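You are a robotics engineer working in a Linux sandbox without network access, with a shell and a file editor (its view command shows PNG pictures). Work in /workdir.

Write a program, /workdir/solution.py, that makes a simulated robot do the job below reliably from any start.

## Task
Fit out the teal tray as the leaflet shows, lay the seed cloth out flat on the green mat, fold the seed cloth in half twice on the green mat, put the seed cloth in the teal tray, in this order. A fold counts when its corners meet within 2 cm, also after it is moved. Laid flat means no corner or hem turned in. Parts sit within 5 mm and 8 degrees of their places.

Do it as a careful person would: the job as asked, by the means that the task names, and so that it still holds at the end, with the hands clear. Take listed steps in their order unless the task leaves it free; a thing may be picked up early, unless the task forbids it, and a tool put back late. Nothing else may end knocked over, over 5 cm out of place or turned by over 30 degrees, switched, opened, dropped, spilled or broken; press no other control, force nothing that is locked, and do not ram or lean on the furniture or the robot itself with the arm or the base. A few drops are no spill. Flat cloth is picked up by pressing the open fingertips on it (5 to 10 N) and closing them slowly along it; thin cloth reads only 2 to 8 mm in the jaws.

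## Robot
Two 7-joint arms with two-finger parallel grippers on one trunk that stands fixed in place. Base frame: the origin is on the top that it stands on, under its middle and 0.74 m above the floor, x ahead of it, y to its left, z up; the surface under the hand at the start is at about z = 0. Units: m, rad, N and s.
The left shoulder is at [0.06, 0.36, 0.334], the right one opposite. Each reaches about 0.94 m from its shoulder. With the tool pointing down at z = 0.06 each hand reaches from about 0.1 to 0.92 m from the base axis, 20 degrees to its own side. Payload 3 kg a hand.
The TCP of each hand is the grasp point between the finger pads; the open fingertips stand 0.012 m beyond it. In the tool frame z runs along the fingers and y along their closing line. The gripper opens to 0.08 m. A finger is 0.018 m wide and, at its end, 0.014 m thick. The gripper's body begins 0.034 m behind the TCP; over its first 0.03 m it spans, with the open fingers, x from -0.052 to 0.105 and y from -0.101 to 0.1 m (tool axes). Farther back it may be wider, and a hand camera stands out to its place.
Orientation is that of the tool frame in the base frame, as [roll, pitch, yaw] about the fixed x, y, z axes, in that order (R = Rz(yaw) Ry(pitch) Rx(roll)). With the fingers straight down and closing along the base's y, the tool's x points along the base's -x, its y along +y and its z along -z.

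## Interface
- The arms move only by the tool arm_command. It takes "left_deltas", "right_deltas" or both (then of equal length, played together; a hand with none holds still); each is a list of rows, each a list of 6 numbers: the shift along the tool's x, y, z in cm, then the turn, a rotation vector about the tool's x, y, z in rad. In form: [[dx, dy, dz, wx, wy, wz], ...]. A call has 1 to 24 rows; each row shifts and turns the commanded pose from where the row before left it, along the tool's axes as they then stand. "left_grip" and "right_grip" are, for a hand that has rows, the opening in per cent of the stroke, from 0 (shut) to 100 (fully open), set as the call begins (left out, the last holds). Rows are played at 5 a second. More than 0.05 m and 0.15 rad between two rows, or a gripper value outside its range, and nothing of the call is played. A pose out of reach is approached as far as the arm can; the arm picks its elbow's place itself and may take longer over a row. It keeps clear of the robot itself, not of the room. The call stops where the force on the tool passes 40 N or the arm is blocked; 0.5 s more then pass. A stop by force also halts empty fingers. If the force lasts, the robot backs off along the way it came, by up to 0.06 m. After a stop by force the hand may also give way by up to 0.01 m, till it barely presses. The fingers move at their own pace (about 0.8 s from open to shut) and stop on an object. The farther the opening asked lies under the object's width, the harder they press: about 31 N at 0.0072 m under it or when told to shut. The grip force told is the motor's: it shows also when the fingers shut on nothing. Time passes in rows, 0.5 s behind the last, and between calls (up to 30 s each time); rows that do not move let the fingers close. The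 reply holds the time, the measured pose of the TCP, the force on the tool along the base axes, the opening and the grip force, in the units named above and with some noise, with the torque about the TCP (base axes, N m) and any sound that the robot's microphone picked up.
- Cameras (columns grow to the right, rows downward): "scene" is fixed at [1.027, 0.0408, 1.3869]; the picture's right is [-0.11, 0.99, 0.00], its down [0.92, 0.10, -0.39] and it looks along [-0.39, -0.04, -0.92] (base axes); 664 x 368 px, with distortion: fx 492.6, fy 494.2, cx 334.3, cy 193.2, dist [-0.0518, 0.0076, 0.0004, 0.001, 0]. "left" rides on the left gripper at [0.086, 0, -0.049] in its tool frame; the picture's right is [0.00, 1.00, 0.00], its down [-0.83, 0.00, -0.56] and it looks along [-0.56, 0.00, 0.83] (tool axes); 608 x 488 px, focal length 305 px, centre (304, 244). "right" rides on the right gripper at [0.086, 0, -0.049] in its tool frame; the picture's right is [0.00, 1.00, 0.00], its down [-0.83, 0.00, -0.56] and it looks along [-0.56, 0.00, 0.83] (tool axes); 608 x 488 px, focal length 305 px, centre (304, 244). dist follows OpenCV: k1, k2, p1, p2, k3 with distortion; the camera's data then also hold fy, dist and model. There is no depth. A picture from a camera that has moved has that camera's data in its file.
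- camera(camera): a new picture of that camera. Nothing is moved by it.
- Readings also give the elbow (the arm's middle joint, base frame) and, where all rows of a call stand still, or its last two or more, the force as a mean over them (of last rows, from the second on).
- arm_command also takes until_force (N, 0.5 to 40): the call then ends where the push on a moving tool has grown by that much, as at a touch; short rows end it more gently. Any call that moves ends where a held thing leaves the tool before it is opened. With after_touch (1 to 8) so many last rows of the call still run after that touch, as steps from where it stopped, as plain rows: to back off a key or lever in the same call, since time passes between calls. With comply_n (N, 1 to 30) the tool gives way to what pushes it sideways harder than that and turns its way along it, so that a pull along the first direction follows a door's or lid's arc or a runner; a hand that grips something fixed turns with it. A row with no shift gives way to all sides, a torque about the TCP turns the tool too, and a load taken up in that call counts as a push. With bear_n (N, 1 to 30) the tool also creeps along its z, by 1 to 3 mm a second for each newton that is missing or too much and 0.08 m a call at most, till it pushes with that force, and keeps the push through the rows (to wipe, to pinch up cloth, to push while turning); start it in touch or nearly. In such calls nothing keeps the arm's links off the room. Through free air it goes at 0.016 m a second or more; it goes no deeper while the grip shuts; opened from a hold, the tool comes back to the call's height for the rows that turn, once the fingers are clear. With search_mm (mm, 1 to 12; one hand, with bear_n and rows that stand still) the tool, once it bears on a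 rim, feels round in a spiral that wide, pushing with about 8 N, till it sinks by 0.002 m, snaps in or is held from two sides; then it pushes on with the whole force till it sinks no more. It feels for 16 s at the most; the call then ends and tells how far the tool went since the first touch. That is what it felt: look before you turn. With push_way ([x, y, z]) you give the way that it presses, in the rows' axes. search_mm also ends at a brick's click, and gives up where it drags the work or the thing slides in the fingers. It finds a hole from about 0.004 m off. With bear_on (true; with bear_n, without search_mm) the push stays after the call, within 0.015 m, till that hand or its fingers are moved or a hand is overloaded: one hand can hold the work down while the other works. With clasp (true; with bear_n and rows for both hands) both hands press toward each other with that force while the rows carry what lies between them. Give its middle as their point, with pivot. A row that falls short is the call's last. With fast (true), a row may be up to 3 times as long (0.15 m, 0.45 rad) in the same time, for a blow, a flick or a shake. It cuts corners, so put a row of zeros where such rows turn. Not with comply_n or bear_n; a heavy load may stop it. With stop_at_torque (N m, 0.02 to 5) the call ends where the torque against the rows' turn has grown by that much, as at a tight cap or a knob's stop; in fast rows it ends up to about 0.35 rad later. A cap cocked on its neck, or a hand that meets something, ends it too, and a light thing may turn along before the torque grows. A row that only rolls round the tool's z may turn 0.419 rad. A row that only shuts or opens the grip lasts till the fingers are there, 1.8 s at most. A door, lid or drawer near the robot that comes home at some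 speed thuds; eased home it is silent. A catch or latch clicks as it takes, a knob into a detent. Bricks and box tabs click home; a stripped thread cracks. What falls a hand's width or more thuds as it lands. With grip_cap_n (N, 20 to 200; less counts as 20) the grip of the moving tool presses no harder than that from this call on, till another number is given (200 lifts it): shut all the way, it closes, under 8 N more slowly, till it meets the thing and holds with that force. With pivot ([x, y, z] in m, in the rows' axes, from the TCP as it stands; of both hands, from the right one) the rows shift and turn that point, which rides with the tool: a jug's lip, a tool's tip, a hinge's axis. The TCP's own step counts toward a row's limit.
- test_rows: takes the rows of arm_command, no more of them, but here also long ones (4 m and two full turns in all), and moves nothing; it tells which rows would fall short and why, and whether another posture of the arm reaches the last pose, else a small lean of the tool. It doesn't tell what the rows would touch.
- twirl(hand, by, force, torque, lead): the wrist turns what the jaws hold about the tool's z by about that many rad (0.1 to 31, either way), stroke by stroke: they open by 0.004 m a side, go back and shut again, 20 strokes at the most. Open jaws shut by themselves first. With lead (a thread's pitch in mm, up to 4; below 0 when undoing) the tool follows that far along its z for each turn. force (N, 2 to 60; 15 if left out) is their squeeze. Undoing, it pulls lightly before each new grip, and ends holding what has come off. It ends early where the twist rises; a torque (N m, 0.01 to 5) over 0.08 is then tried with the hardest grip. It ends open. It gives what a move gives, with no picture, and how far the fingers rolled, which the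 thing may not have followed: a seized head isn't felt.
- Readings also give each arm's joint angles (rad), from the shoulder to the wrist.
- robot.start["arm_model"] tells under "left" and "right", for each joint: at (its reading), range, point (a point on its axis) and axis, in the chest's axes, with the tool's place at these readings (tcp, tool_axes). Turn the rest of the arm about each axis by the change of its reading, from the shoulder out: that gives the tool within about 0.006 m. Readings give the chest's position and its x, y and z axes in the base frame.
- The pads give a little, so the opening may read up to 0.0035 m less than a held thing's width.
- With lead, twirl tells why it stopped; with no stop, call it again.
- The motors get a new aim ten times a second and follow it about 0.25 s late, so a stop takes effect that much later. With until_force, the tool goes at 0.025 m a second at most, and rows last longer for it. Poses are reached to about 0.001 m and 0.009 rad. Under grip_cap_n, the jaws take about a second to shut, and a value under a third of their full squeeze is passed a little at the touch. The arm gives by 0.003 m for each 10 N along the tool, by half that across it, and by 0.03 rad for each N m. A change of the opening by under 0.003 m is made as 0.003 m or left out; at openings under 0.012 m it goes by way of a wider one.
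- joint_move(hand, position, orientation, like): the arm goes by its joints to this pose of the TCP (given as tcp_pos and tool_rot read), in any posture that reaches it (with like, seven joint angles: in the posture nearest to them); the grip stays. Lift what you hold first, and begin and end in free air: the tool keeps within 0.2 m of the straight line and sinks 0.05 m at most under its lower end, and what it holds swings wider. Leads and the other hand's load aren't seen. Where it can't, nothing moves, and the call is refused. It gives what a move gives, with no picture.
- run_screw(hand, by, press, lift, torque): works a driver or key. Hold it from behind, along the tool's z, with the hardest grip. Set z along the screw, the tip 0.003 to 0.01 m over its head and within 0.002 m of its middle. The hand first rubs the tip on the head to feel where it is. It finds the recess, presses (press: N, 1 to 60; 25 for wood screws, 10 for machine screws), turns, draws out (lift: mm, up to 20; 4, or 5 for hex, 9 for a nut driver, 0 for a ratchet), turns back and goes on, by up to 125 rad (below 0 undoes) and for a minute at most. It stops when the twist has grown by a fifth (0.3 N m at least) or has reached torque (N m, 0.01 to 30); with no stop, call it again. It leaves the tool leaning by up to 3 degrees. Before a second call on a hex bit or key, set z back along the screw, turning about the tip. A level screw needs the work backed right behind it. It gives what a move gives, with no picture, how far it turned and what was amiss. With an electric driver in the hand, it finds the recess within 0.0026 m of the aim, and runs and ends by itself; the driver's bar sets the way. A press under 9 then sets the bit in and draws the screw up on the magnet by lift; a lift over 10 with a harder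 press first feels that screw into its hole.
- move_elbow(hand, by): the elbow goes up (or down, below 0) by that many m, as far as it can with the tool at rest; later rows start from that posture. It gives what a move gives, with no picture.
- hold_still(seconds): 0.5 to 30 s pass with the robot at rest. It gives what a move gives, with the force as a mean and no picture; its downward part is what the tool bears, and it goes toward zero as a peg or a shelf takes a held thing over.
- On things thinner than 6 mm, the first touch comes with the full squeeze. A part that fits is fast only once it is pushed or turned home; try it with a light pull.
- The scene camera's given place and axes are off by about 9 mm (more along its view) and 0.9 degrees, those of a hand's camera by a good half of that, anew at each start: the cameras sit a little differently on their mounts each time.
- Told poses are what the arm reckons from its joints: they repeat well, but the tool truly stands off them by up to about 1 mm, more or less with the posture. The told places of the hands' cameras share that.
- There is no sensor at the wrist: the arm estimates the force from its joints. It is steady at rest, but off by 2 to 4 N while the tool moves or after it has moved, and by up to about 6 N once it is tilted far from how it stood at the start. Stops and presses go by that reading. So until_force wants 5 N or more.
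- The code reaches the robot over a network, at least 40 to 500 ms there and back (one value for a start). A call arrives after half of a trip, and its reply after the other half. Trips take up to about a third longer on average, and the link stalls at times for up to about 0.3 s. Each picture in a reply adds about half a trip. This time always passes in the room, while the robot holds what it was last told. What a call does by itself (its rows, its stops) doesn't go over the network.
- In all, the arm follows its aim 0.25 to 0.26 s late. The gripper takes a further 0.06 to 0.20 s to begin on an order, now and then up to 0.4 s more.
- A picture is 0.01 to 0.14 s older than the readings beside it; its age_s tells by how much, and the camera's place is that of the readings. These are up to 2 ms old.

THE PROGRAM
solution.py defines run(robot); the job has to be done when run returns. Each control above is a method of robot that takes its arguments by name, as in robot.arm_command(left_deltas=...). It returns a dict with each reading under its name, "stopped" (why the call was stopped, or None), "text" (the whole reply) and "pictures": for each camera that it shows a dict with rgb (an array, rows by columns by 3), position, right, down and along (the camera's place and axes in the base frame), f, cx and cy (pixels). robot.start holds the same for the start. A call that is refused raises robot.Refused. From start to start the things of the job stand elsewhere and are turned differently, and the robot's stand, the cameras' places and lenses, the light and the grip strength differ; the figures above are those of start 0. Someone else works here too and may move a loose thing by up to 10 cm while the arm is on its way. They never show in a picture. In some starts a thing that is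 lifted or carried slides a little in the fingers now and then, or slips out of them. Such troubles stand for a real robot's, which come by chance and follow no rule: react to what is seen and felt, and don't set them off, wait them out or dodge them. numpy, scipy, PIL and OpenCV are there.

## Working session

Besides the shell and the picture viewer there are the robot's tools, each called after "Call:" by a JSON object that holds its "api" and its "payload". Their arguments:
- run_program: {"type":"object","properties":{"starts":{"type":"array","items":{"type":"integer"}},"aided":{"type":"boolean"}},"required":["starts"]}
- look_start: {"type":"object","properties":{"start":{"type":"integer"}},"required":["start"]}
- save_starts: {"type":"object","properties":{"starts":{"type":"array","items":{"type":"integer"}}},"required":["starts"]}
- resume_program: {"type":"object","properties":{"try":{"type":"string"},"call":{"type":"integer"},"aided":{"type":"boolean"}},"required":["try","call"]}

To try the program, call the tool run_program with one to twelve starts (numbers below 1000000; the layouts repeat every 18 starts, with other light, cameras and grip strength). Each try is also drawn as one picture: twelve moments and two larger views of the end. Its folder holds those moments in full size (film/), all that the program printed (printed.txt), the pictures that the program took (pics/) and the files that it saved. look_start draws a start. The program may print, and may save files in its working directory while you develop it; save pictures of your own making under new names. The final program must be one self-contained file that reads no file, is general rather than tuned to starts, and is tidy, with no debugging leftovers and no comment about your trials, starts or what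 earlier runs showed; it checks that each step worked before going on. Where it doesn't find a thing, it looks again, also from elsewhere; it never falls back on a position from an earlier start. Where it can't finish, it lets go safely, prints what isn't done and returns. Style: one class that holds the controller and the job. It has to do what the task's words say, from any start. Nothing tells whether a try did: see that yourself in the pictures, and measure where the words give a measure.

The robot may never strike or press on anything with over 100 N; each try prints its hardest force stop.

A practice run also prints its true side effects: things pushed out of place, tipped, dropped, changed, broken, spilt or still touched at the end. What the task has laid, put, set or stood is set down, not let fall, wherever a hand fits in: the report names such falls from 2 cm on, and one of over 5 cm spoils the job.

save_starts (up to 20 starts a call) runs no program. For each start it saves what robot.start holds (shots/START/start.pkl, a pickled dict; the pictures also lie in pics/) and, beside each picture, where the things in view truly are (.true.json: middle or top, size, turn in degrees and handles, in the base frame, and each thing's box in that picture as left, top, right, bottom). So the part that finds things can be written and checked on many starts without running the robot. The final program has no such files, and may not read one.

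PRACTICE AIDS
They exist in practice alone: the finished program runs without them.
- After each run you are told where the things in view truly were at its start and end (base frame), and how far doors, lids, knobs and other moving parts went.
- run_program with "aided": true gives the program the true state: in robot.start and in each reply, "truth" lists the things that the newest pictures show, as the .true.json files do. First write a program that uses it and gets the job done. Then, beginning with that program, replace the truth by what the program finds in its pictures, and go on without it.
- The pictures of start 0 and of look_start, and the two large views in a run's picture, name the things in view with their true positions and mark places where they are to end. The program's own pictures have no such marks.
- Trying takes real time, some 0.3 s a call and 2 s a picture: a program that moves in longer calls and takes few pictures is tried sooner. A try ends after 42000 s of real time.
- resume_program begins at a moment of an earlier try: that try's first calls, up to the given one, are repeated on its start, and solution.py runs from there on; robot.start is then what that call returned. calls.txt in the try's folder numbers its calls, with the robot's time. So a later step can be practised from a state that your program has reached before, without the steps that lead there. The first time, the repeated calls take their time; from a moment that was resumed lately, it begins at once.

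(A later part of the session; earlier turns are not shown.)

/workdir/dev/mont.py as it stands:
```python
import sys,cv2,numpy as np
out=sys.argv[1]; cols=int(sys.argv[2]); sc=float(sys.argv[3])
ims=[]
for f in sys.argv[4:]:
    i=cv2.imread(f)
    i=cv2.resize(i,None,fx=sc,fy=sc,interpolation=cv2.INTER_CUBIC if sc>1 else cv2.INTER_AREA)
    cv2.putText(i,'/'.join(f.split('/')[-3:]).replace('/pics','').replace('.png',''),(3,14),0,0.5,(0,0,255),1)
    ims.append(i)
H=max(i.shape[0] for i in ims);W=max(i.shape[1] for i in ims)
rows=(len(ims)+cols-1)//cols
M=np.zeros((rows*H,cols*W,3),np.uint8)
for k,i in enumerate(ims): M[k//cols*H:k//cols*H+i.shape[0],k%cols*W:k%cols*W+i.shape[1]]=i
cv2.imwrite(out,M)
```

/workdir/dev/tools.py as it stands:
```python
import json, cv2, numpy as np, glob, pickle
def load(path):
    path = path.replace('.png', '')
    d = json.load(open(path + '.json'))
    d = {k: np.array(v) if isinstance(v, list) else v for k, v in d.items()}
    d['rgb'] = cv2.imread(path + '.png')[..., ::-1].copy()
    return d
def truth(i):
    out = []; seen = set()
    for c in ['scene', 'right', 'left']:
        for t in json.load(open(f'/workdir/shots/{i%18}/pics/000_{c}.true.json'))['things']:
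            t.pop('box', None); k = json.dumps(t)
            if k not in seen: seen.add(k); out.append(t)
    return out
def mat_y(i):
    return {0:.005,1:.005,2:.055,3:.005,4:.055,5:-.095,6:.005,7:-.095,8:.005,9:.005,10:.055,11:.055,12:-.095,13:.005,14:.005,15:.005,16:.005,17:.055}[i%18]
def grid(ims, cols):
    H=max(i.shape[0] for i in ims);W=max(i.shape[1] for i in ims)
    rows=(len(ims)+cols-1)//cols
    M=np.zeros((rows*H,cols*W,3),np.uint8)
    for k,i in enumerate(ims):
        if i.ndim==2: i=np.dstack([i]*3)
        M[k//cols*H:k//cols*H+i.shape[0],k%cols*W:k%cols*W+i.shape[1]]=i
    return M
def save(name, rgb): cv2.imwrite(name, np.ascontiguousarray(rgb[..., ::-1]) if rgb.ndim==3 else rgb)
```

```bash
cd /workdir; cat runs/006_start0/printed.txt
```

```text
[-0.00097845  0.0002     -0.00017377] [-0.00017845 -0.0005      0.00042623]
[ 0.00073575 -0.0004215   0.00044088] [ 3.57535389e-05  2.15047824e-05 -9.59122070e-04]
[ 0.00063252  0.00028989 -0.00025912] [-0.00016748  0.00011011  0.00014088]
[-8.64246461e-04 -2.15047824e-05 -5.59122070e-04] [ 0.00013575  0.0001215  -0.00055912]
[0.00041594 0.         0.00051847] [ 0.00037998 -0.00018669  0.00056601]
[-0.00058406 -0.0003     -0.00028153] [ 0.00047139 -0.00052279  0.00097097]
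{'stopped': None, 'text': 'every row is in reach', 'every row is in reach': '', 'truth': [{'name': 'teal tray', 'centre': [0.513, 0.325, 0.016], 'size': [0.23, 0.244, 0.032], 'yaw': 94.0, 'tilt': 0, 'foot_top_z': [0.0, 0.032]}, {'name': 'bamboo lath', 'centre': [0.463, -0.451, 0.012], 'size': [0.024, 0.218, 0.012], 'yaw': 130.0, 'tilt': 4, 'foot_top_z': [0.0, 0.023]}, {'name': 'bamboo lath', 'centre': [0.539, -0.345, 0.022], 'size': [0.024, 0.218, 0.012], 'yaw': 89.0, 'tilt': 0, 'foot_top_z': [0.016, 0.028]}, {'name': 'bamboo lath', 'centre': [0.54, -0.291, 0.022], 'size': [0.024, 0.218, 0.012], 'yaw': 89.0, 'tilt': 0, 'foot_top_z': [0.016, 0.028]}, {'name': 'bamboo lath', 'centre': [0.484, -0.207, 0.01], 'size': [0.024, 0.218, 0.012], 'yaw': -92.0, 'tilt': 25, 'foot_top_z': [0.0, 0.021]}, {'name': 'white seed label', 'centre': [0.371, -0.285, 0.049], 'size': [0.056, 0.002, 0.082], 'yaw': 89.0, 'tilt': 2, 'foot_top_z': [0.008, 0.09]}, {'name': 'seed cloth', 'centre': [0.461, -0.041, 0.025], 'corners': [[0.479, 0.026, 0.003], [0.372, -0.034, 0.001], [0.392, -0.09, 0.037], [0.562, -0.03, 0.008]], 'top_z': 0.076, 'own_corners': [[0.562, -0.03, 0.008], [0.491, -0.025, 0.001], [0.372, -0.034, 0.001], [0.482, -0.079, 0.03]], 'lies_open': 0.14}, {'name': 'green mat', 'top': [0.51, 0.005, 0.0], 'size': [0.38, 0.38], 'yaw': 90.0}, {'name': 'teal tray', 'top': [0.519, 0.325, 0.016], 'size': [0.224, 0.224], 'yaw': 94.0}, {'name': 'parts board', 'centre': [0.51, -0.318, 0.014], 'size': [0.2, 0.3, 0.028], 'yaw': 89.0, 'tilt': 0, 'foot_top_z': [0.0, 0.028]}, {'name': 'leaflet', 'centre': [0.202, 0.034, 0.133], 'size': [0.42, 0.193, 0.265], 'yaw': 77.0, 'tilt': 0, 'foot_top_z': [0.0, 0.265]}], 'pictures': {}}
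{'stopped': None, 'text': 'every row is in reach', 'every row is in reach': '', 'truth': [{'name': 'teal tray', 'centre': [0.513, 0.325, 0.016], 'size': [0.23, 0.244, 0.032], 'yaw': 94.0, 'tilt': 0, 'foot_top_z': [0.0, 0.032]}, {'name': 'bamboo lath', 'centre': [0.463, -0.451, 0.012], 'size': [0.024, 0.218, 0.012], 'yaw': 130.0, 'tilt': 4, 'foot_top_z': [0.0, 0.023]}, {'name': 'bamboo lath', 'centre': [0.539, -0.345, 0.022], 'size': [0.024, 0.218, 0.012], 'yaw': 89.0, 'tilt': 0, 'foot_top_z': [0.016, 0.028]}, {'name': 'bamboo lath', 'centre': [0.54, -0.291, 0.022], 'size': [0.024, 0.218, 0.012], 'yaw': 89.0, 'tilt': 0, 'foot_top_z': [0.016, 0.028]}, {'name': 'bamboo lath', 'centre': [0.484, -0.207, 0.01], 'size': [0.024, 0.218, 0.012], 'yaw': -92.0, 'tilt': 25, 'foot_top_z': [0.0, 0.021]}, {'name': 'white seed label', 'centre': [0.371, -0.285, 0.049], 'size': [0.056, 0.002, 0.082], 'yaw': 89.0, 'tilt': 2, 'foot_top_z': [0.008, 0.09]}, {'name': 'seed cloth', 'centre': [0.461, -0.041, 0.025], 'corners': [[0.479, 0.026, 0.003], [0.372, -0.034, 0.001], [0.392, -0.09, 0.037], [0.562, -0.03, 0.008]], 'top_z': 0.076, 'own_corners': [[0.562, -0.03, 0.008], [0.491, -0.025, 0.001], [0.372, -0.034, 0.001], [0.482, -0.079, 0.03]], 'lies_open': 0.14}, {'name': 'green mat', 'top': [0.51, 0.005, 0.0], 'size': [0.38, 0.38], 'yaw': 90.0}, {'name': 'teal tray', 'top': [0.519, 0.325, 0.016], 'size': [0.224, 0.224], 'yaw': 94.0}, {'name': 'parts board', 'centre': [0.51, -0.318, 0.014], 'size': [0.2, 0.3, 0.028], 'yaw': 89.0, 'tilt': 0, 'foot_top_z': [0.0, 0.028]}, {'name': 'leaflet', 'centre': [0.202, 0.034, 0.133], 'size': [0.42, 0.193, 0.265], 'yaw': 77.0, 'tilt': 0, 'foot_top_z': [0.0, 0.265]}], 'pictures': {}}
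{'stopped': None, 'text': 'every row is in reach', 'every row is in reach': '', 'truth': [{'name': 'teal tray', 'centre': [0.513, 0.325, 0.016], 'size': [0.23, 0.244, 0.032], 'yaw': 94.0, 'tilt': 0, 'foot_top_z': [0.0, 0.032]}, {'name': 'bamboo lath', 'centre': [0.463, -0.451, 0.012], 'size': [0.024, 0.218, 0.012], 'yaw': 130.0, 'tilt': 4, 'foot_top_z': [0.0, 0.023]}, {'name': 'bamboo lath', 'centre': [0.539, -0.345, 0.022], 'size': [0.024, 0.218, 0.012], 'yaw': 89.0, 'tilt': 0, 'foot_top_z': [0.016, 0.028]}, {'name': 'bamboo lath', 'centre': [0.54, -0.291, 0.022], 'size': [0.024, 0.218, 0.012], 'yaw': 89.0, 'tilt': 0, 'foot_top_z': [0.016, 0.028]}, {'name': 'bamboo lath', 'centre': [0.484, -0.207, 0.01], 'size': [0.024, 0.218, 0.012], 'yaw': -92.0, 'tilt': 25, 'foot_top_z': [0.0, 0.021]}, {'name': 'white seed label', 'centre': [0.371, -0.285, 0.049], 'size': [0.056, 0.002, 0.082], 'yaw': 89.0, 'tilt': 2, 'foot_top_z': [0.008, 0.09]}, {'name': 'seed cloth', 'centre': [0.461, -0.041, 0.025], 'corners': [[0.479, 0.026, 0.003], [0.372, -0.034, 0.001], [0.392, -0.09, 0.037], [0.562, -0.03, 0.008]], 'top_z': 0.076, 'own_corners': [[0.562, -0.03, 0.008], [0.491, -0.025, 0.001], [0.372, -0.034, 0.001], [0.482, -0.079, 0.03]], 'lies_open': 0.14}, {'name': 'green mat', 'top': [0.51, 0.005, 0.0], 'size': [0.38, 0.38], 'yaw': 90.0}, {'name': 'teal tray', 'top': [0.519, 0.325, 0.016], 'size': [0.224, 0.224], 'yaw': 94.0}, {'name': 'parts board', 'centre': [0.51, -0.318, 0.014], 'size': [0.2, 0.3, 0.028], 'yaw': 89.0, 'tilt': 0, 'foot_top_z': [0.0, 0.028]}, {'name': 'leaflet', 'centre': [0.202, 0.034, 0.133], 'size': [0.42, 0.193, 0.265], 'yaw': 77.0, 'tilt': 0, 'foot_top_z': [0.0, 0.265]}], 'pictures': {}}
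stopped stopped in row 11 (left hand): the arm was blocked (arm near the other arm); the commanded pose is now the measured one
time: 22.3
left_tcp_pos: [0.5493, 0.0569, 0.1996]
left_tool_rot: [3.138, -0.002, 1.572]
left_force: [-0.2, 0.2, -0.1]
left_torque: [-0.01, -0.07, -0.06]
left_gripper_width: 0.0799
left_grasp_force: 0.1
left_joint angles: [-0.305, 0.391, 0.895, 2.094, -0.417, 0.838, -0.73]
left_elbow: [0.2401, 0.349, 0.607]
right_tcp_pos: [0.55, -0.0577, 0.1996]
right_tool_rot: [3.142, 0.002, -1.569]
right_force: [0.1, 0.7, -0.7]
right_torque: [-0.29, 0.11, 0.19]
right_gripper_width: 0.0799
right_grasp_force: 0.0
right_joint angles: [0.103, 0.278, 0.463, 2.105, -0.171, 0.794, -0.902]
right_elbow: [0.2131, -0.3068, 0.6178]
left joints allow a turn about the tool's z of: [3.316, -1.222]
right joints allow a turn about the tool's z of: [2.793, -3.316]
chest position: [-0.0001, 0.0, 0.3341]
chest axes: [[1.0, 0.0, 0.0], [0.0, 1.0, 0.0], [0.0, 0.0, 1.0]]
stops so far: 1
stopped in row 11 (left hand): the arm was blocked (arm near the other arm); the commanded pose is now the measured one
```

```bash
cd /workdir; python3 dev/mont.py v/a.png 4 0.8 $(ls runs/006_start8/pics/*.png | grep -v 000_ );  python3 dev/mont.py v/b.png 4 0.8 $(ls runs/006_start*/pics/003_right.png )
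```

```text
(no output)
```

View /workdir/v/a.png

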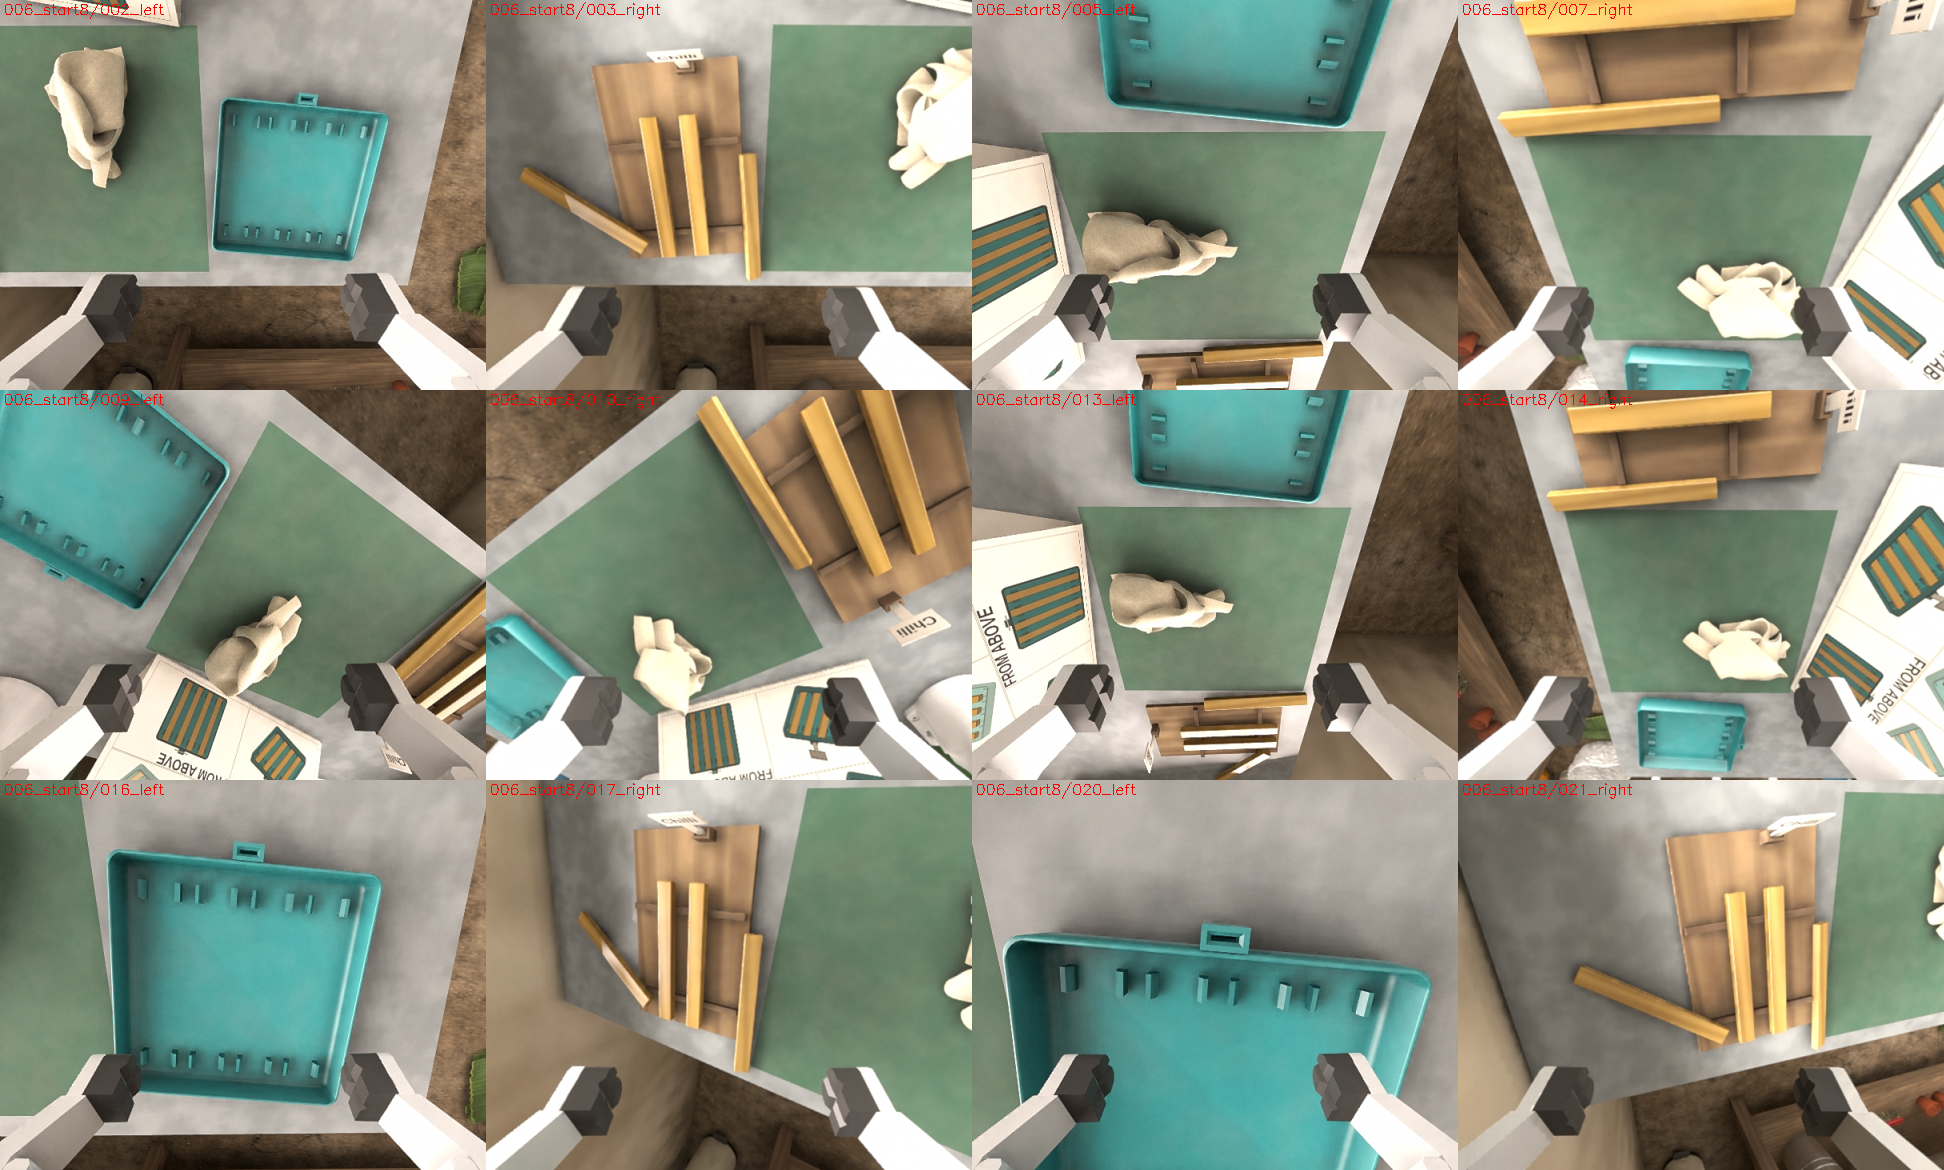

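View /workdir/v/b.png

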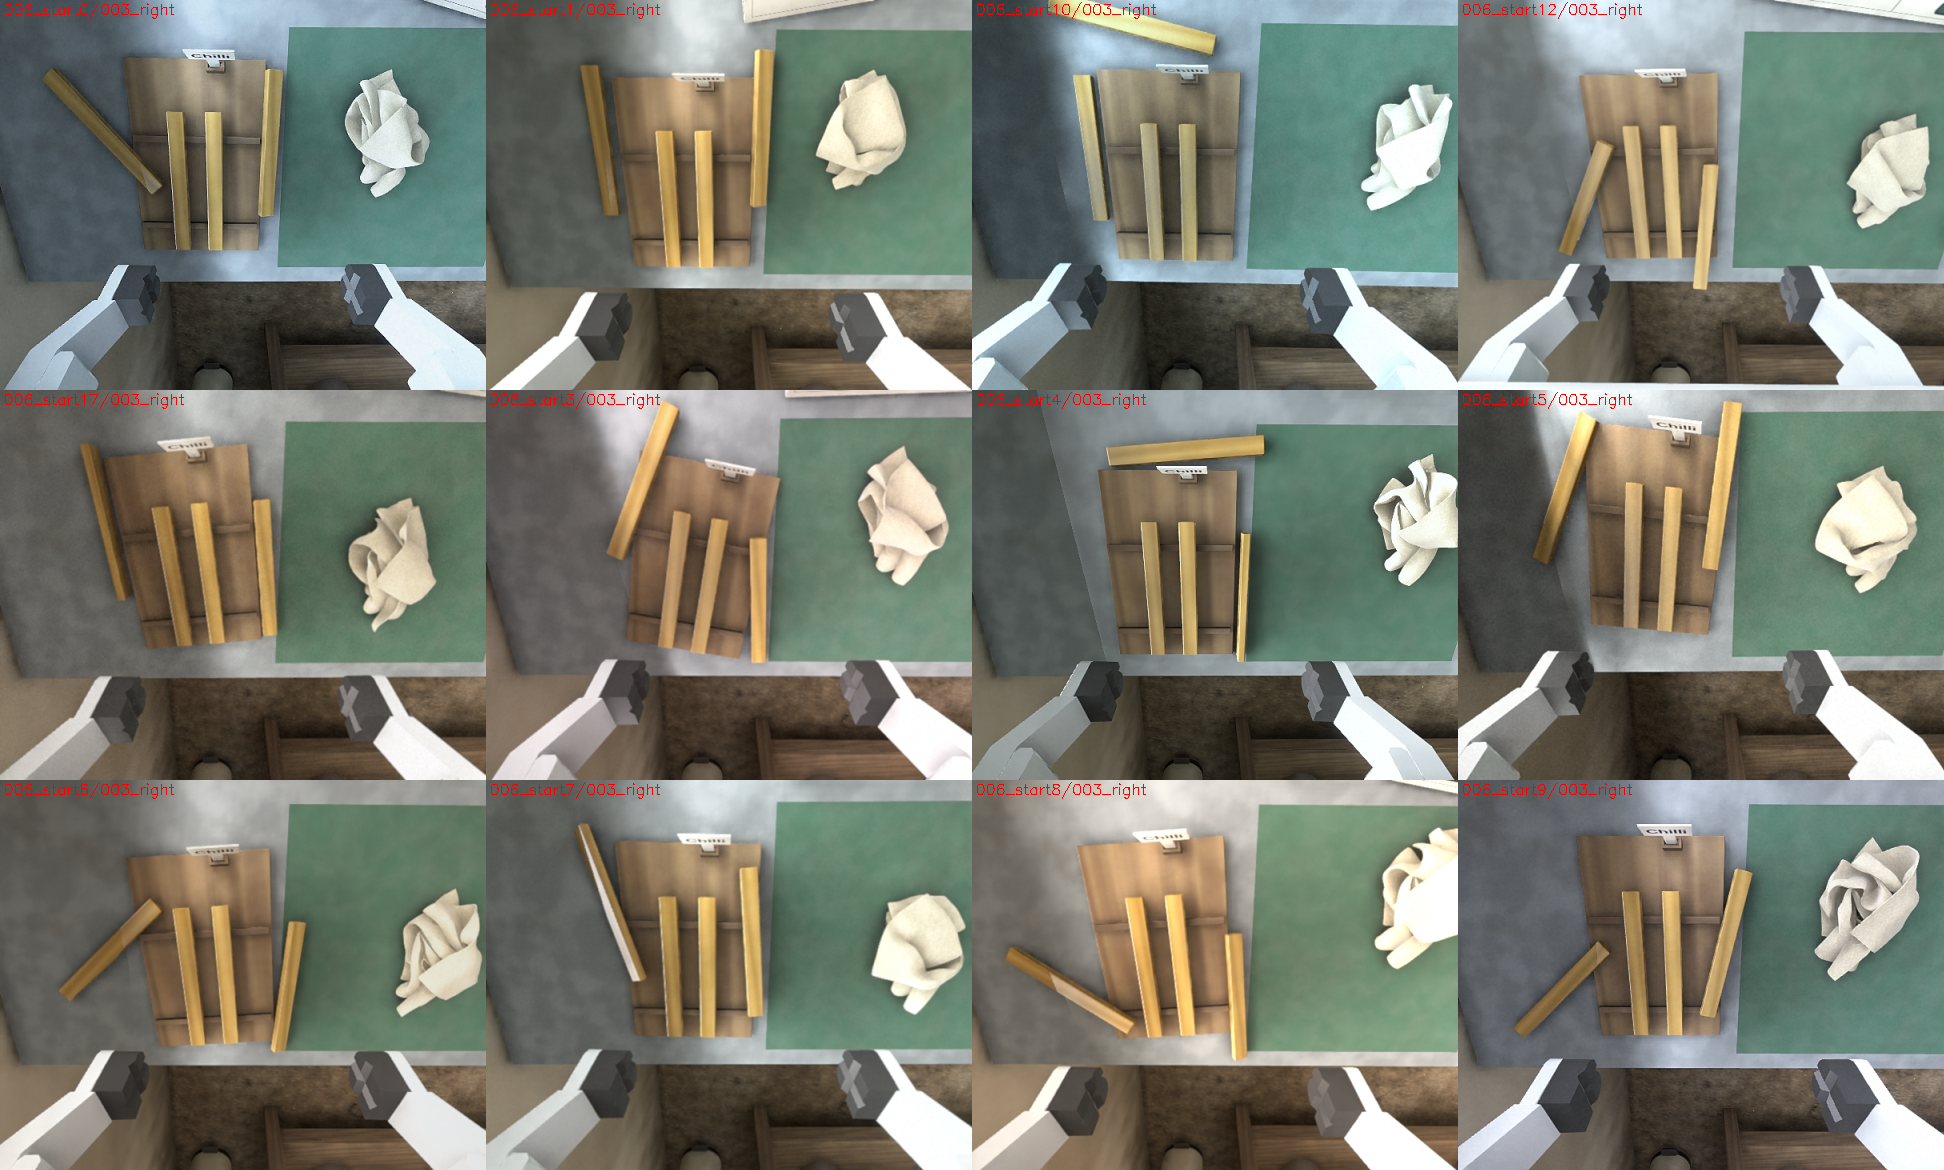

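```bash
cd /workdir; python3 - <<'EOF'
import sys; sys.path.insert(0,'/workdir/dev')
from tools import *
np.set_printoptions(precision=2,suppress=True,linewidth=200)
def proj(p,P):
    P=np.array(P)-p['position']; z=P@p['along']; return int(p['cx']+p['f']*(P@p['right'])/z), int(p['cy']+p['f']*(P@p['down'])/z)
def col(p,P):
    u,v=proj(p,P); c=np.median(p['rgb'][v-3:v+4,u-3:u+4].reshape(-1,3),0)+1
    return '%3d %5.2f %5.2f |'%(c[1],np.log(c[1]/c[0]),np.log(c[1]/c[2]))
print('     mat / table / tray || mat / table/ board / lath / cloth')
for i in [0, 1, 3, 4, 5, 6, 7, 8, 9, 10, 12, 17]:
    yc=mat_y(i); T=truth(i)
    l=load(f'runs/006_start{i}/pics/002_left'); r=load(f'runs/006_start{i}/pics/003_right')
    la=[t for t in T if t['name']=='bamboo lath'][1]['centre']; cl=[t for t in T if t['name']=='seed cloth'][0]['centre']
    print('%2d'%i,col(l,[0.66,yc+0.12,0]),col(l,[0.35,yc+0.3,0]),col(l,[0.53,yc+0.32,0]),'|',col(r,[0.66,yc-0.1,0]),col(r,[0.6,yc-0.55,0]),col(r,[0.42,yc-0.33,0.008]),col(r,la),col(r,cl))
EOF
```

```text
     mat / table / tray || mat / table/ board / lath / cloth
 0 138  0.31  0.04 | 160  0.10 -0.10 | 169  0.79 -0.11 | | 140  0.41  0.05 |  87  0.15 -0.08 | 133 -0.07  0.15 | 113 -0.13  0.45 | 237  0.04  0.01 |
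 1 142  0.30  0.15 | 166  0.04 -0.02 | 173  0.81 -0.03 | | 133  0.31  0.18 |  95  0.05  0.07 | 174 -0.17  0.27 | 151 -0.21  0.62 | 236 -0.05  0.15 |
 3 131  0.23  0.16 | 153 -0.01  0.01 | 161  0.58 -0.01 | | 143  0.24  0.15 |  94 -0.04  0.01 | 120 -0.24  0.28 | 145 -0.22  0.32 | 227 -0.09  0.12 |
 4 127  0.29  0.16 | 162  0.04  0.00 | 154  0.72 -0.03 | | 128  0.33  0.14 |  90  0.08  0.03 | 124 -0.15  0.27 | 143 -0.15  0.42 | 252  0.01  0.05 |
 5 138  0.25  0.15 | 143  0.03 -0.01 | 157  0.64 -0.02 | | 144  0.28  0.17 |  74  0.01  0.03 |  81 -0.20  0.25 | 152 -0.15  0.28 | 256  0.00  0.09 |
 6 139  0.24  0.19 | 186  0.02  0.02 | 184  0.67 -0.01 | | 120  0.25  0.20 |  95 -0.03  0.07 | 134 -0.21  0.30 | 145 -0.25  0.61 | 186 -0.08  0.15 |
 7 139  0.23  0.19 | 162  0.00  0.01 | 166  0.62  0.01 | | 137  0.30  0.18 | 102  0.03  0.03 | 115 -0.20  0.27 | 136 -0.22  0.61 | 246 -0.02  0.12 |
 8 144  0.22  0.22 | 177 -0.03  0.05 | 175  0.69  0.03 | | 149  0.23  0.22 | 111 -0.04  0.08 | 171 -0.22  0.32 | 162 -0.28  0.64 | 256  0.00  0.00 |
 9 117  0.23  0.12 | 147 -0.01 -0.05 | 150  0.63 -0.06 | | 125  0.32  0.10 | 101  0.05 -0.05 | 117 -0.18  0.20 | 128 -0.22  0.50 | 157 -0.04  0.09 |
10 149  0.34  0.11 | 180  0.09 -0.04 | 181  0.83 -0.05 | | 152  0.42  0.07 |  73  0.15 -0.07 | 131 -0.07  0.20 | 160 -0.04  0.21 | 256  0.00  0.00 |
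12 157  0.24  0.09 | 197  0.04 -0.05 | 194  0.61 -0.06 | | 141  0.32  0.12 | 111  0.07 -0.01 | 157 -0.13  0.24 | 179 -0.14  0.31 | 215 -0.00  0.10 |
17 146  0.29  0.17 | 179  0.05  0.00 | 185  0.71 -0.02 | | 128  0.27  0.20 | 103 -0.01  0.05 | 119 -0.22  0.30 | 110 -0.29  0.61 | 219 -0.06  0.15 |
```

```bash
cd /workdir; mkdir -p src; cat > src/a_head.py <<'EOF'
"""Fit out the sprouting tray, lay the seed cloth flat, fold it twice and put it in the tray."""
from itertools import combinations, product
from types import SimpleNamespace

import cv2
import numpy as np
from scipy.optimize import least_squares
from scipy.spatial.transform import Rotation

HANDS = ("left", "right")
SIDE = {"left": 1.0, "right": -1.0}
UP = np.array([0.0, 0.0, 1.0])

# The hand, in its tool frame (m).
TIP = 0.012
STROKE = 0.08
CAMERA_MOUNT = np.array([0.086, 0.0, -0.049])

# The mat's colour as log(G/R), log(G/B); every picture is balanced to it.
MAT_CHROMA = np.array([0.27, 0.16])


# ---------------------------------------------------------------- geometry

def unit(v):
    v = np.asarray(v, float)
    return v / np.maximum(np.linalg.norm(v, axis=-1, keepdims=True), 1e-12)


def wrap(angle, period=2 * np.pi):
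    return (angle + period / 2) % period - period / 2


def heading(v):
    return float(np.arctan2(v[1], v[0]))


def way(angle):
    return np.array([np.cos(angle), np.sin(angle)])


def cross(a, b):
    return a[..., 0] * b[..., 1] - a[..., 1] * b[..., 0]


def at(xy, z):
    xy = np.asarray(xy, float)[..., :2]
    return np.concatenate([xy, np.broadcast_to(z, xy.shape[:-1])[..., None]], -1)


def turned(yaw, pitch=0.0, roll=0.0):
    return Rotation.from_euler("xyz", [roll, pitch, yaw]).as_matrix()


def tool_down(yaw=0.0, pitch=0.0, roll=0.0):
    """Fingers down, the camera behind them as seen along yaw; pitch swings the tips ahead."""
    return turned(yaw, -pitch, roll) @ np.diag([-1.0, 1.0, -1.0])


def camera_at(point, yaw, pitch=0.0, roll=0.0):
    """The tool pose that puts a hand's camera at a point."""
    rot = tool_down(yaw, pitch, roll)
    return np.asarray(point, float) - rot @ CAMERA_MOUNT, rot


def outline(corners, spacing, inset=0.0):
    """Points along a level polygon (anticlockwise), with their tangents and outward normals."""
    points, tangents = [], []
    for a, b in zip(corners, np.roll(corners, -1, 0)):
        length = np.linalg.norm(b - a)
        steps = np.linspace(inset, length - inset, spacing)[:, None]
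        points.append(a + steps * unit(b - a))
        tangents.append(np.tile(unit(b - a), (spacing, 1)))
    tangents = np.vstack(tangents)
    return np.vstack(points), tangents, np.cross(tangents, UP)


def rectangle(centre, yaw, length, width, z=0.0):
    signs = np.array([[-1, -1], [1, -1], [1, 1], [-1, 1]])
    return at(np.asarray(centre)[:2] + (signs * [length / 2, width / 2]) @ turned(yaw)[:2, :2].T, z)


EOF
cat > src/b_vision.py <<'EOF'
# ---------------------------------------------------------------- pictures

def make_view(picture, hand):
    """A pinhole view: the picture, and its camera's place and axes as the robot tells them."""
    rgb = np.asarray(picture["rgb"], np.float32)
    f, cx, cy = picture["f"], picture["cx"], picture["cy"]
    if picture.get("dist") is not None:
        lens = np.array([[f, 0, cx], [0, picture.get("fy", f), cy], [0, 0, 1.0]])
        ideal = np.array([[f, 0, cx], [0, f, cy], [0, 0, 1.0]])
        rgb = cv2.undistort(rgb, lens, np.asarray(picture["dist"], float), None, ideal)
    axes = Rotation.from_matrix(np.column_stack([picture[k] for k in ("right", "down", "along")]))
    return SimpleNamespace(hand=hand, rgb=rgb, place=np.asarray(picture["position"], float),
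                           axes=axes.as_matrix(), f=f, centre=np.array([cx, cy], float))


def remounted(view, offset):
    """The view with its camera shifted and turned in its own axes."""
    return SimpleNamespace(**{**vars(view), "place": view.place + view.axes @ offset[:3],
                              "axes": view.axes @ Rotation.from_rotvec(offset[3:]).as_matrix()})


def project(view, points):
    local = (np.asarray(points, float) - view.place) @ view.axes
    return view.centre + view.f * local[..., :2] / np.maximum(local[..., 2:], 1e-4)


def on_plane(view, pixels, z=0.0):
    """Where the rays of some pixels meet a level plane."""
    rays = at((np.asarray(pixels, float) - view.centre) / view.f, 1.0) @ view.axes.T
    return view.place + rays * (z - view.place[2]) / np.minimum(rays[..., 2:], -1e-3)


def sample(image, pixels, fill=0.0):
    pixels = np.clip(pixels, -1e4, 1e4).astype(np.float32)
    return cv2.remap(image, pixels[..., 0], pixels[..., 1], cv2.INTER_LINEAR,
                     borderMode=cv2.BORDER_CONSTANT, borderValue=(fill,) * 4)


def chroma(rgb, blur=1.0):
    """log(G/R) and log(G/B): colour without brightness."""
    logs = np.log(cv2.GaussianBlur(rgb, (0, 0), blur) + 4.0)
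    return logs[..., 1] - logs[..., 0], logs[..., 1] - logs[..., 2]


def mat_mask(rgb):
    red, blue = chroma(rgb, 1.5)
    return (red > 0.1) & (red + blue > 0.25) & (red - blue < 0.46)


def finger_mask(view):
    """The part of a hand's picture where its own open fingers can be."""
    v, u = np.indices(view.rgb.shape[:2])
    across, below = np.abs(u - view.centre[0]) / view.f, (v - view.centre[1]) / view.f
    return (across > 0.27) & (below > np.maximum(0.22, 0.22 + 0.75 * (across - 0.65)))


def table_grid(low, high, pitch):
    """The places of the cells of a map of the table."""
    axes = [np.arange(a, b, pitch) for a, b in zip(low, high)]
    return np.stack(np.meshgrid(*axes, indexing="ij"), -1)


def contour_of(mask, grid):
    """The outline of a map's largest patch, in metres, or None."""
    found = cv2.findContours(mask.astype(np.uint8), cv2.RETR_EXTERNAL, cv2.CHAIN_APPROX_NONE)[0]
    if not found:
        return None
    cells = max(found, key=cv2.contourArea)[:, 0]
    return grid[cells[:, 1], cells[:, 0]]


def area_of(polygon):
    return 0.5 * float(cross(polygon, np.roll(polygon, -1, 0)).sum())


def find_edges(view, image, points, tangents, outward, reach, least):
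    """Look across a model's edges for the steepest outward fall of an image (NaN is unseen).

    Returns the pixels found, the edges' normals in the picture and which points found one.
    """
    pixels = project(view, points)
    along = unit(project(view, points + 1e-3 * tangents) - pixels)
    normals = along[:, ::-1] * [1, -1]
    normals *= np.sign(((project(view, points + 1e-3 * outward) - pixels) * normals).sum(1))[:, None]
    steps = np.arange(-reach - 2, reach + 2.01, 0.5)
    line = pixels[:, None] + steps[:, None] * normals[:, None]
    profile = np.mean([sample(image, line + k * along[:, None], np.nan) for k in (-2, -1, 0, 1, 2)], 0)
    seen = np.isfinite(profile).all(1)
    profile = cv2.GaussianBlur(np.nan_to_num(profile), (7, 1), 1.2, borderType=cv2.BORDER_REPLICATE)
    fall = profile[:, :-6] - profile[:, 6:]
    best = fall[:, 1:-1].argmax(1) + 1
    before, peak, after = (fall[np.arange(len(best)), best + k] for k in (-1, 0, 1))
    shift = np.clip(0.5 * (before - after) / np.minimum(before - 2 * peak + after, -1e-9), -1, 1)
    found = seen & (peak > least) & (peak >= np.maximum(before, after))
    return pixels + (steps[best + 3] + 0.5 * shift)[:, None] * normals, normals, found


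def fit_edges(model, guess, images, reaches, least, slack):
    """Fit a model's edges to pictures.

    model(params) lists (view, points, tangents, outward) for each image; slack is how far each
    parameter may well be from the guess. Returns the parameters and the share of edge that fits.
    """
    guess, slack = np.array(guess, float), np.array(slack, float)
    params, share = guess, 0.0
    for reach in reaches:
        hits = [find_edges(view, image, *edges, reach, least)
                for (view, *edges), image in zip(model(params), images)]

        def misses(trial):
            return np.concatenate([((project(view, points) - pixels) * normals).sum(1)[found]
                                   for (view, points, *_), (pixels, normals, found) in zip(model(trial), hits)])

        params = least_squares(lambda trial: np.append(misses(trial), (trial - guess) / slack), params,
                               x_scale=slack, loss="cauchy", f_scale=max(0.5, reach / 4), max_nfev=25).x
        share = np.sum(np.abs(misses(params)) < 1.2) / sum(len(found) for *_, found in hits)
    return params, share


def hide_fingers(view, image):
    return np.where(finger_mask(view), np.nan, image).astype(np.float32)


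# ---------------------------------------------------------------- the mat and the cameras' mounts

def locate_mat(views):
    """The mat's middle, turn and size, roughly, or None."""
    grid = table_grid((0.15, -0.6), (0.9, 0.6), 0.003)
    green = np.any([sample(mat_mask(v.rgb).astype(np.float32), project(v, at(grid, 0.0))) > 0.5 for v in views], 0)
    edge = contour_of(cv2.morphologyEx(green.astype(np.uint8), cv2.MORPH_OPEN, np.ones((7, 7))), grid)
    if edge is None or abs(area_of(edge)) < 0.06:
        return None
    centre, size, degrees = cv2.minAreaRect(edge.astype(np.float32))
    return np.array([*centre, wrap(np.radians(degrees), np.pi / 2), np.mean(size)])


def calibrate(views, mat):
    """Find the mat and how each hand's camera truly sits, from views of the mat's edges."""
    gains = {}
    for hand in HANDS:
        green = np.vstack([v.rgb[mat_mask(v.rgb)] for v in views if v.hand == hand])
        logs = np.log(np.median(green, 0) + 4.0)
        red, blue = logs[1] - logs[[0, 2]] - MAT_CHROMA
        gains[hand] = np.exp([red, 0.0, blue]).astype(np.float32)
    images = []
    for view in views:
        rgb = view.rgb * gains[view.hand]
        red, blue = chroma(rgb)
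        greenness = (rgb[..., 1] - 0.5 * (rgb[..., 0] + rgb[..., 2])) / np.median(rgb[mat_mask(rgb)][:, 1])
        other = cv2.dilate(((red > 0.5) | (red < -0.13)).astype(np.uint8), np.ones((3, 3))) > 0
        images.append(hide_fingers(view, np.where(other, np.nan, greenness)))

    def model(params):
        edges = outline(rectangle(params[12:14], params[14], params[15], params[16]), 40, 0.01)
        mounts = dict(zip(HANDS, params[:12].reshape(2, 6)))
        return [(remounted(view, mounts[view.hand]), *edges) for view in views]

    params, share = fit_edges(model, [0.0] * 12 + [*mat, mat[3]], images, (16, 8, 3, 2), 0.05,
                              ([0.006] * 3 + [0.012] * 3) * 2 + [0.05] * 5)
    mounts = dict(zip(HANDS, params[:12].reshape(2, 6)))
    return gains, mounts, np.append(params[12:15], params[15:].mean()), share


EOF
cat > dev/t_cal.py <<'EOF'
import sys,time; sys.path.insert(0,'/workdir/dev')
from tools import *
exec(open('/workdir/src/a_head.py').read()+open('/workdir/src/b_vision.py').read())
np.set_printoptions(precision=1,suppress=True,linewidth=200)
out={}
for i in [0, 1, 3, 4, 5, 6, 7, 8, 9, 10, 12, 17]:
    fs=sorted(f for f in glob.glob(f'/workdir/runs/006_start{i}/pics/*.png') if '000_' not in f and 'scene' not in f)[:12]
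    V=[make_view(load(f),'left' if 'left' in f else 'right') for f in fs]
    t=time.time()
    m=locate_mat(V[:2])
    g,mo,mat,share=calibrate(V[:6],m)
    t=time.time()-t
    g2,mo2,mat2,share2=calibrate(V[:2]+V[4:8]+V[8:10],m)
    print(i,m*1000,mat*1000,'%.2f %.1fs'%(share,t),mo['left']*1000,mo['right']*1000)
    print('                 diff',(mat2-mat)*1000,(mo2['left']-mo['left'])*1000,(mo2['right']-mo['right'])*1000)
    out[i]=(g,mo,mat)
pickle.dump(out,open('/workdir/dev/cal006.pkl','wb'))
EOF
python3 dev/t_cal.py
```

```text
0 [511.5   9.    0.  379.5] [509.2   4.9  -2.8 377.5] 0.58 0.3s [-1.7 -0.   1.2  5.9 -9.8 14.5] [-2.6  1.3 -5.7 -4.4  1.5  6.2]
                 diff [ 0.1 -0.1  0.6  0. ] [-0.4  0.2 -0.1  0.7  1.1 -0.5] [-0.  -0.8  0.2 -1.5 -0.2 -0.2]
1 [511.5   1.5   0.  381. ] [510.    4.2   3.4 377.3] 0.52 0.2s [ 4.3  3.5 10.6  2.7  3.8  8.5] [-0.2 -8.1  3.8 -2.9  1.5 -6. ]
                 diff [-0.   0.1 -0.5  1.2] [-0.2  0.2 -2.   0.1  1.2  0.7] [-0.9  1.  -1.7  2.7  1.9  1.6]
3 [511.5  10.5   0.  372. ] [510.9   6.4   5.  377.4] 0.55 0.2s [ 0.6  0.9 -1.1 -2.   2.6 -9.2] [-5.3  1.9  0.5  5.2 -4.2 -7.3]
                 diff [-0.   0.2 -1.   0.2] [-0.3  0.7 -0.6  1.4  0.9  0.2] [-2.   0.2 -0.   0.9  4.9  3.3]
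4 [510.  54.   0. 381.] [509.8  55.2   1.5 379.3] 0.49 0.3s [ 2.6  3.5  3.4  1.7  0.2 -3.5] [ 0.9 -1.1 -8.2  7.8  4.2 -2.9]
                 diff [-0.1  0.1 -0.3  0.1] [-0.6  0.7 -0.4  1.2  1.7  1.2] [ 0.2  0.3 -0.3  0.7 -0.2  0.1]
5 [500.  -97.7   8.7 381.7] [509.2 -94.9   1.7 379.3] 0.59 0.3s [ -1.8   5.2  -4.5 -12.6   8.5  -2.1] [ 6.   3.4 -2.  -4.1  0.8  5.4]
                 diff [-0.  -0.1 -0.1  0.7] [-1.5  0.7 -0.9  1.7  4.4  2.4] [ 0.2  0.3 -0.8  0.8 -0.8  0.3]
6 [510.   6.   0. 375.] [509.9   4.2  -4.6 378.5] 0.53 0.3s [-0.   3.  -7.4 -7.   0.1  8.8] [-1.5  1.8  3.2  2.4  2.6 -2.7]
                 diff [ 0.1 -0.   0.1  1. ] [ 0.1 -0.3 -1.5 -0.5 -0.  -0.7] [-1.   0.4 -1.5  0.8  1.9  1.7]
7 [507. -93.   0. 378.] [510.1 -95.9  -1.  379.1] 0.62 0.2s [  0.5  -1.   11.6  -3.7 -10.1   5.9] [-1.5  0.7  3.5 -5.  -6.7 -0.5]
                 diff [-0.  -0.   0.7  0.3] [ 0.2  0.7 -0.7  1.7 -0.3 -0.8] [-1.1  0.6 -0.8  0.6  2.2  0.6]
8 [510.   3.   0. 378.] [509.7   5.4  -2.1 379.4] 0.57 0.3s [ 2.   3.1  2.9  1.8 -0.9  7.2] [ 2.3 -4.2  3.6 -8.8  2.9 -1.9]
                 diff [ 0.  -0.   0.3  0.1] [-0.   0.9 -0.5  1.6  0.2 -0.4] [-0.  -0.1 -0.3 -0.5  0.2  0.1]
9 [513.   6.   0. 378.] [509.8   4.3  -0.5 379.5] 0.60 0.2s [-2.6  1.1 -7.2 -0.2  8.6 -7.8] [-2.   1.2  7.6  7.7  2.8 -3.8]
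                 diff [ 0.   0.  -0.   0.3] [ 0.2  0.  -0.7  0.2 -0.2 -0.9] [-0.5  0.3 -0.6  0.5  0.6  0.8]
10 [510.   49.5   0.  382.5] [510.1  55.2   0.  378.6] 0.63 0.3s [ 2.5 -1.8 13.1  2.1  5.3 -0.9] [  5.6   1.9   0.9  -1.6  -4.9 -15.5]
                 diff [-0.   0.  -0.1  0. ] [-0.2  0.3 -0.2  0.9  0.6  0.1] [-0.1  0.3 -0.1  0.5  0.3  0.2]
12 [511.5 -93.    0.  376.5] [509.7 -94.6   0.2 379.2] 0.59 0.2s [-4.2  3.5 -1.9  8.6 -2.1  6.3] [  3.6  -1.3 -15.7  -5.8  -4.2  -6.4]
                 diff [-0.  -0.1  0.3  0.1] [ 0.1  1.  -0.4  1.7  0.  -0.3] [ 0.1 -0.3 -0.2 -0.6  0.1 -0.3]
17 [511.5  55.5   0.  381. ] [509.6  54.7   2.3 378.8] 0.54 0.2s [ 1.2 -2.  -0.5 -1.6 -0.3 -9.2] [-0.2 -5.4 -1.6 -0.2  7.2  1.1]
                 diff [-0.1  0.  -0.1 -0.1] [-0.3  0.6 -0.2  1.3  0.8  0.4] [-0.1  0.6 -0.   1.1  0.2  0.3]
```

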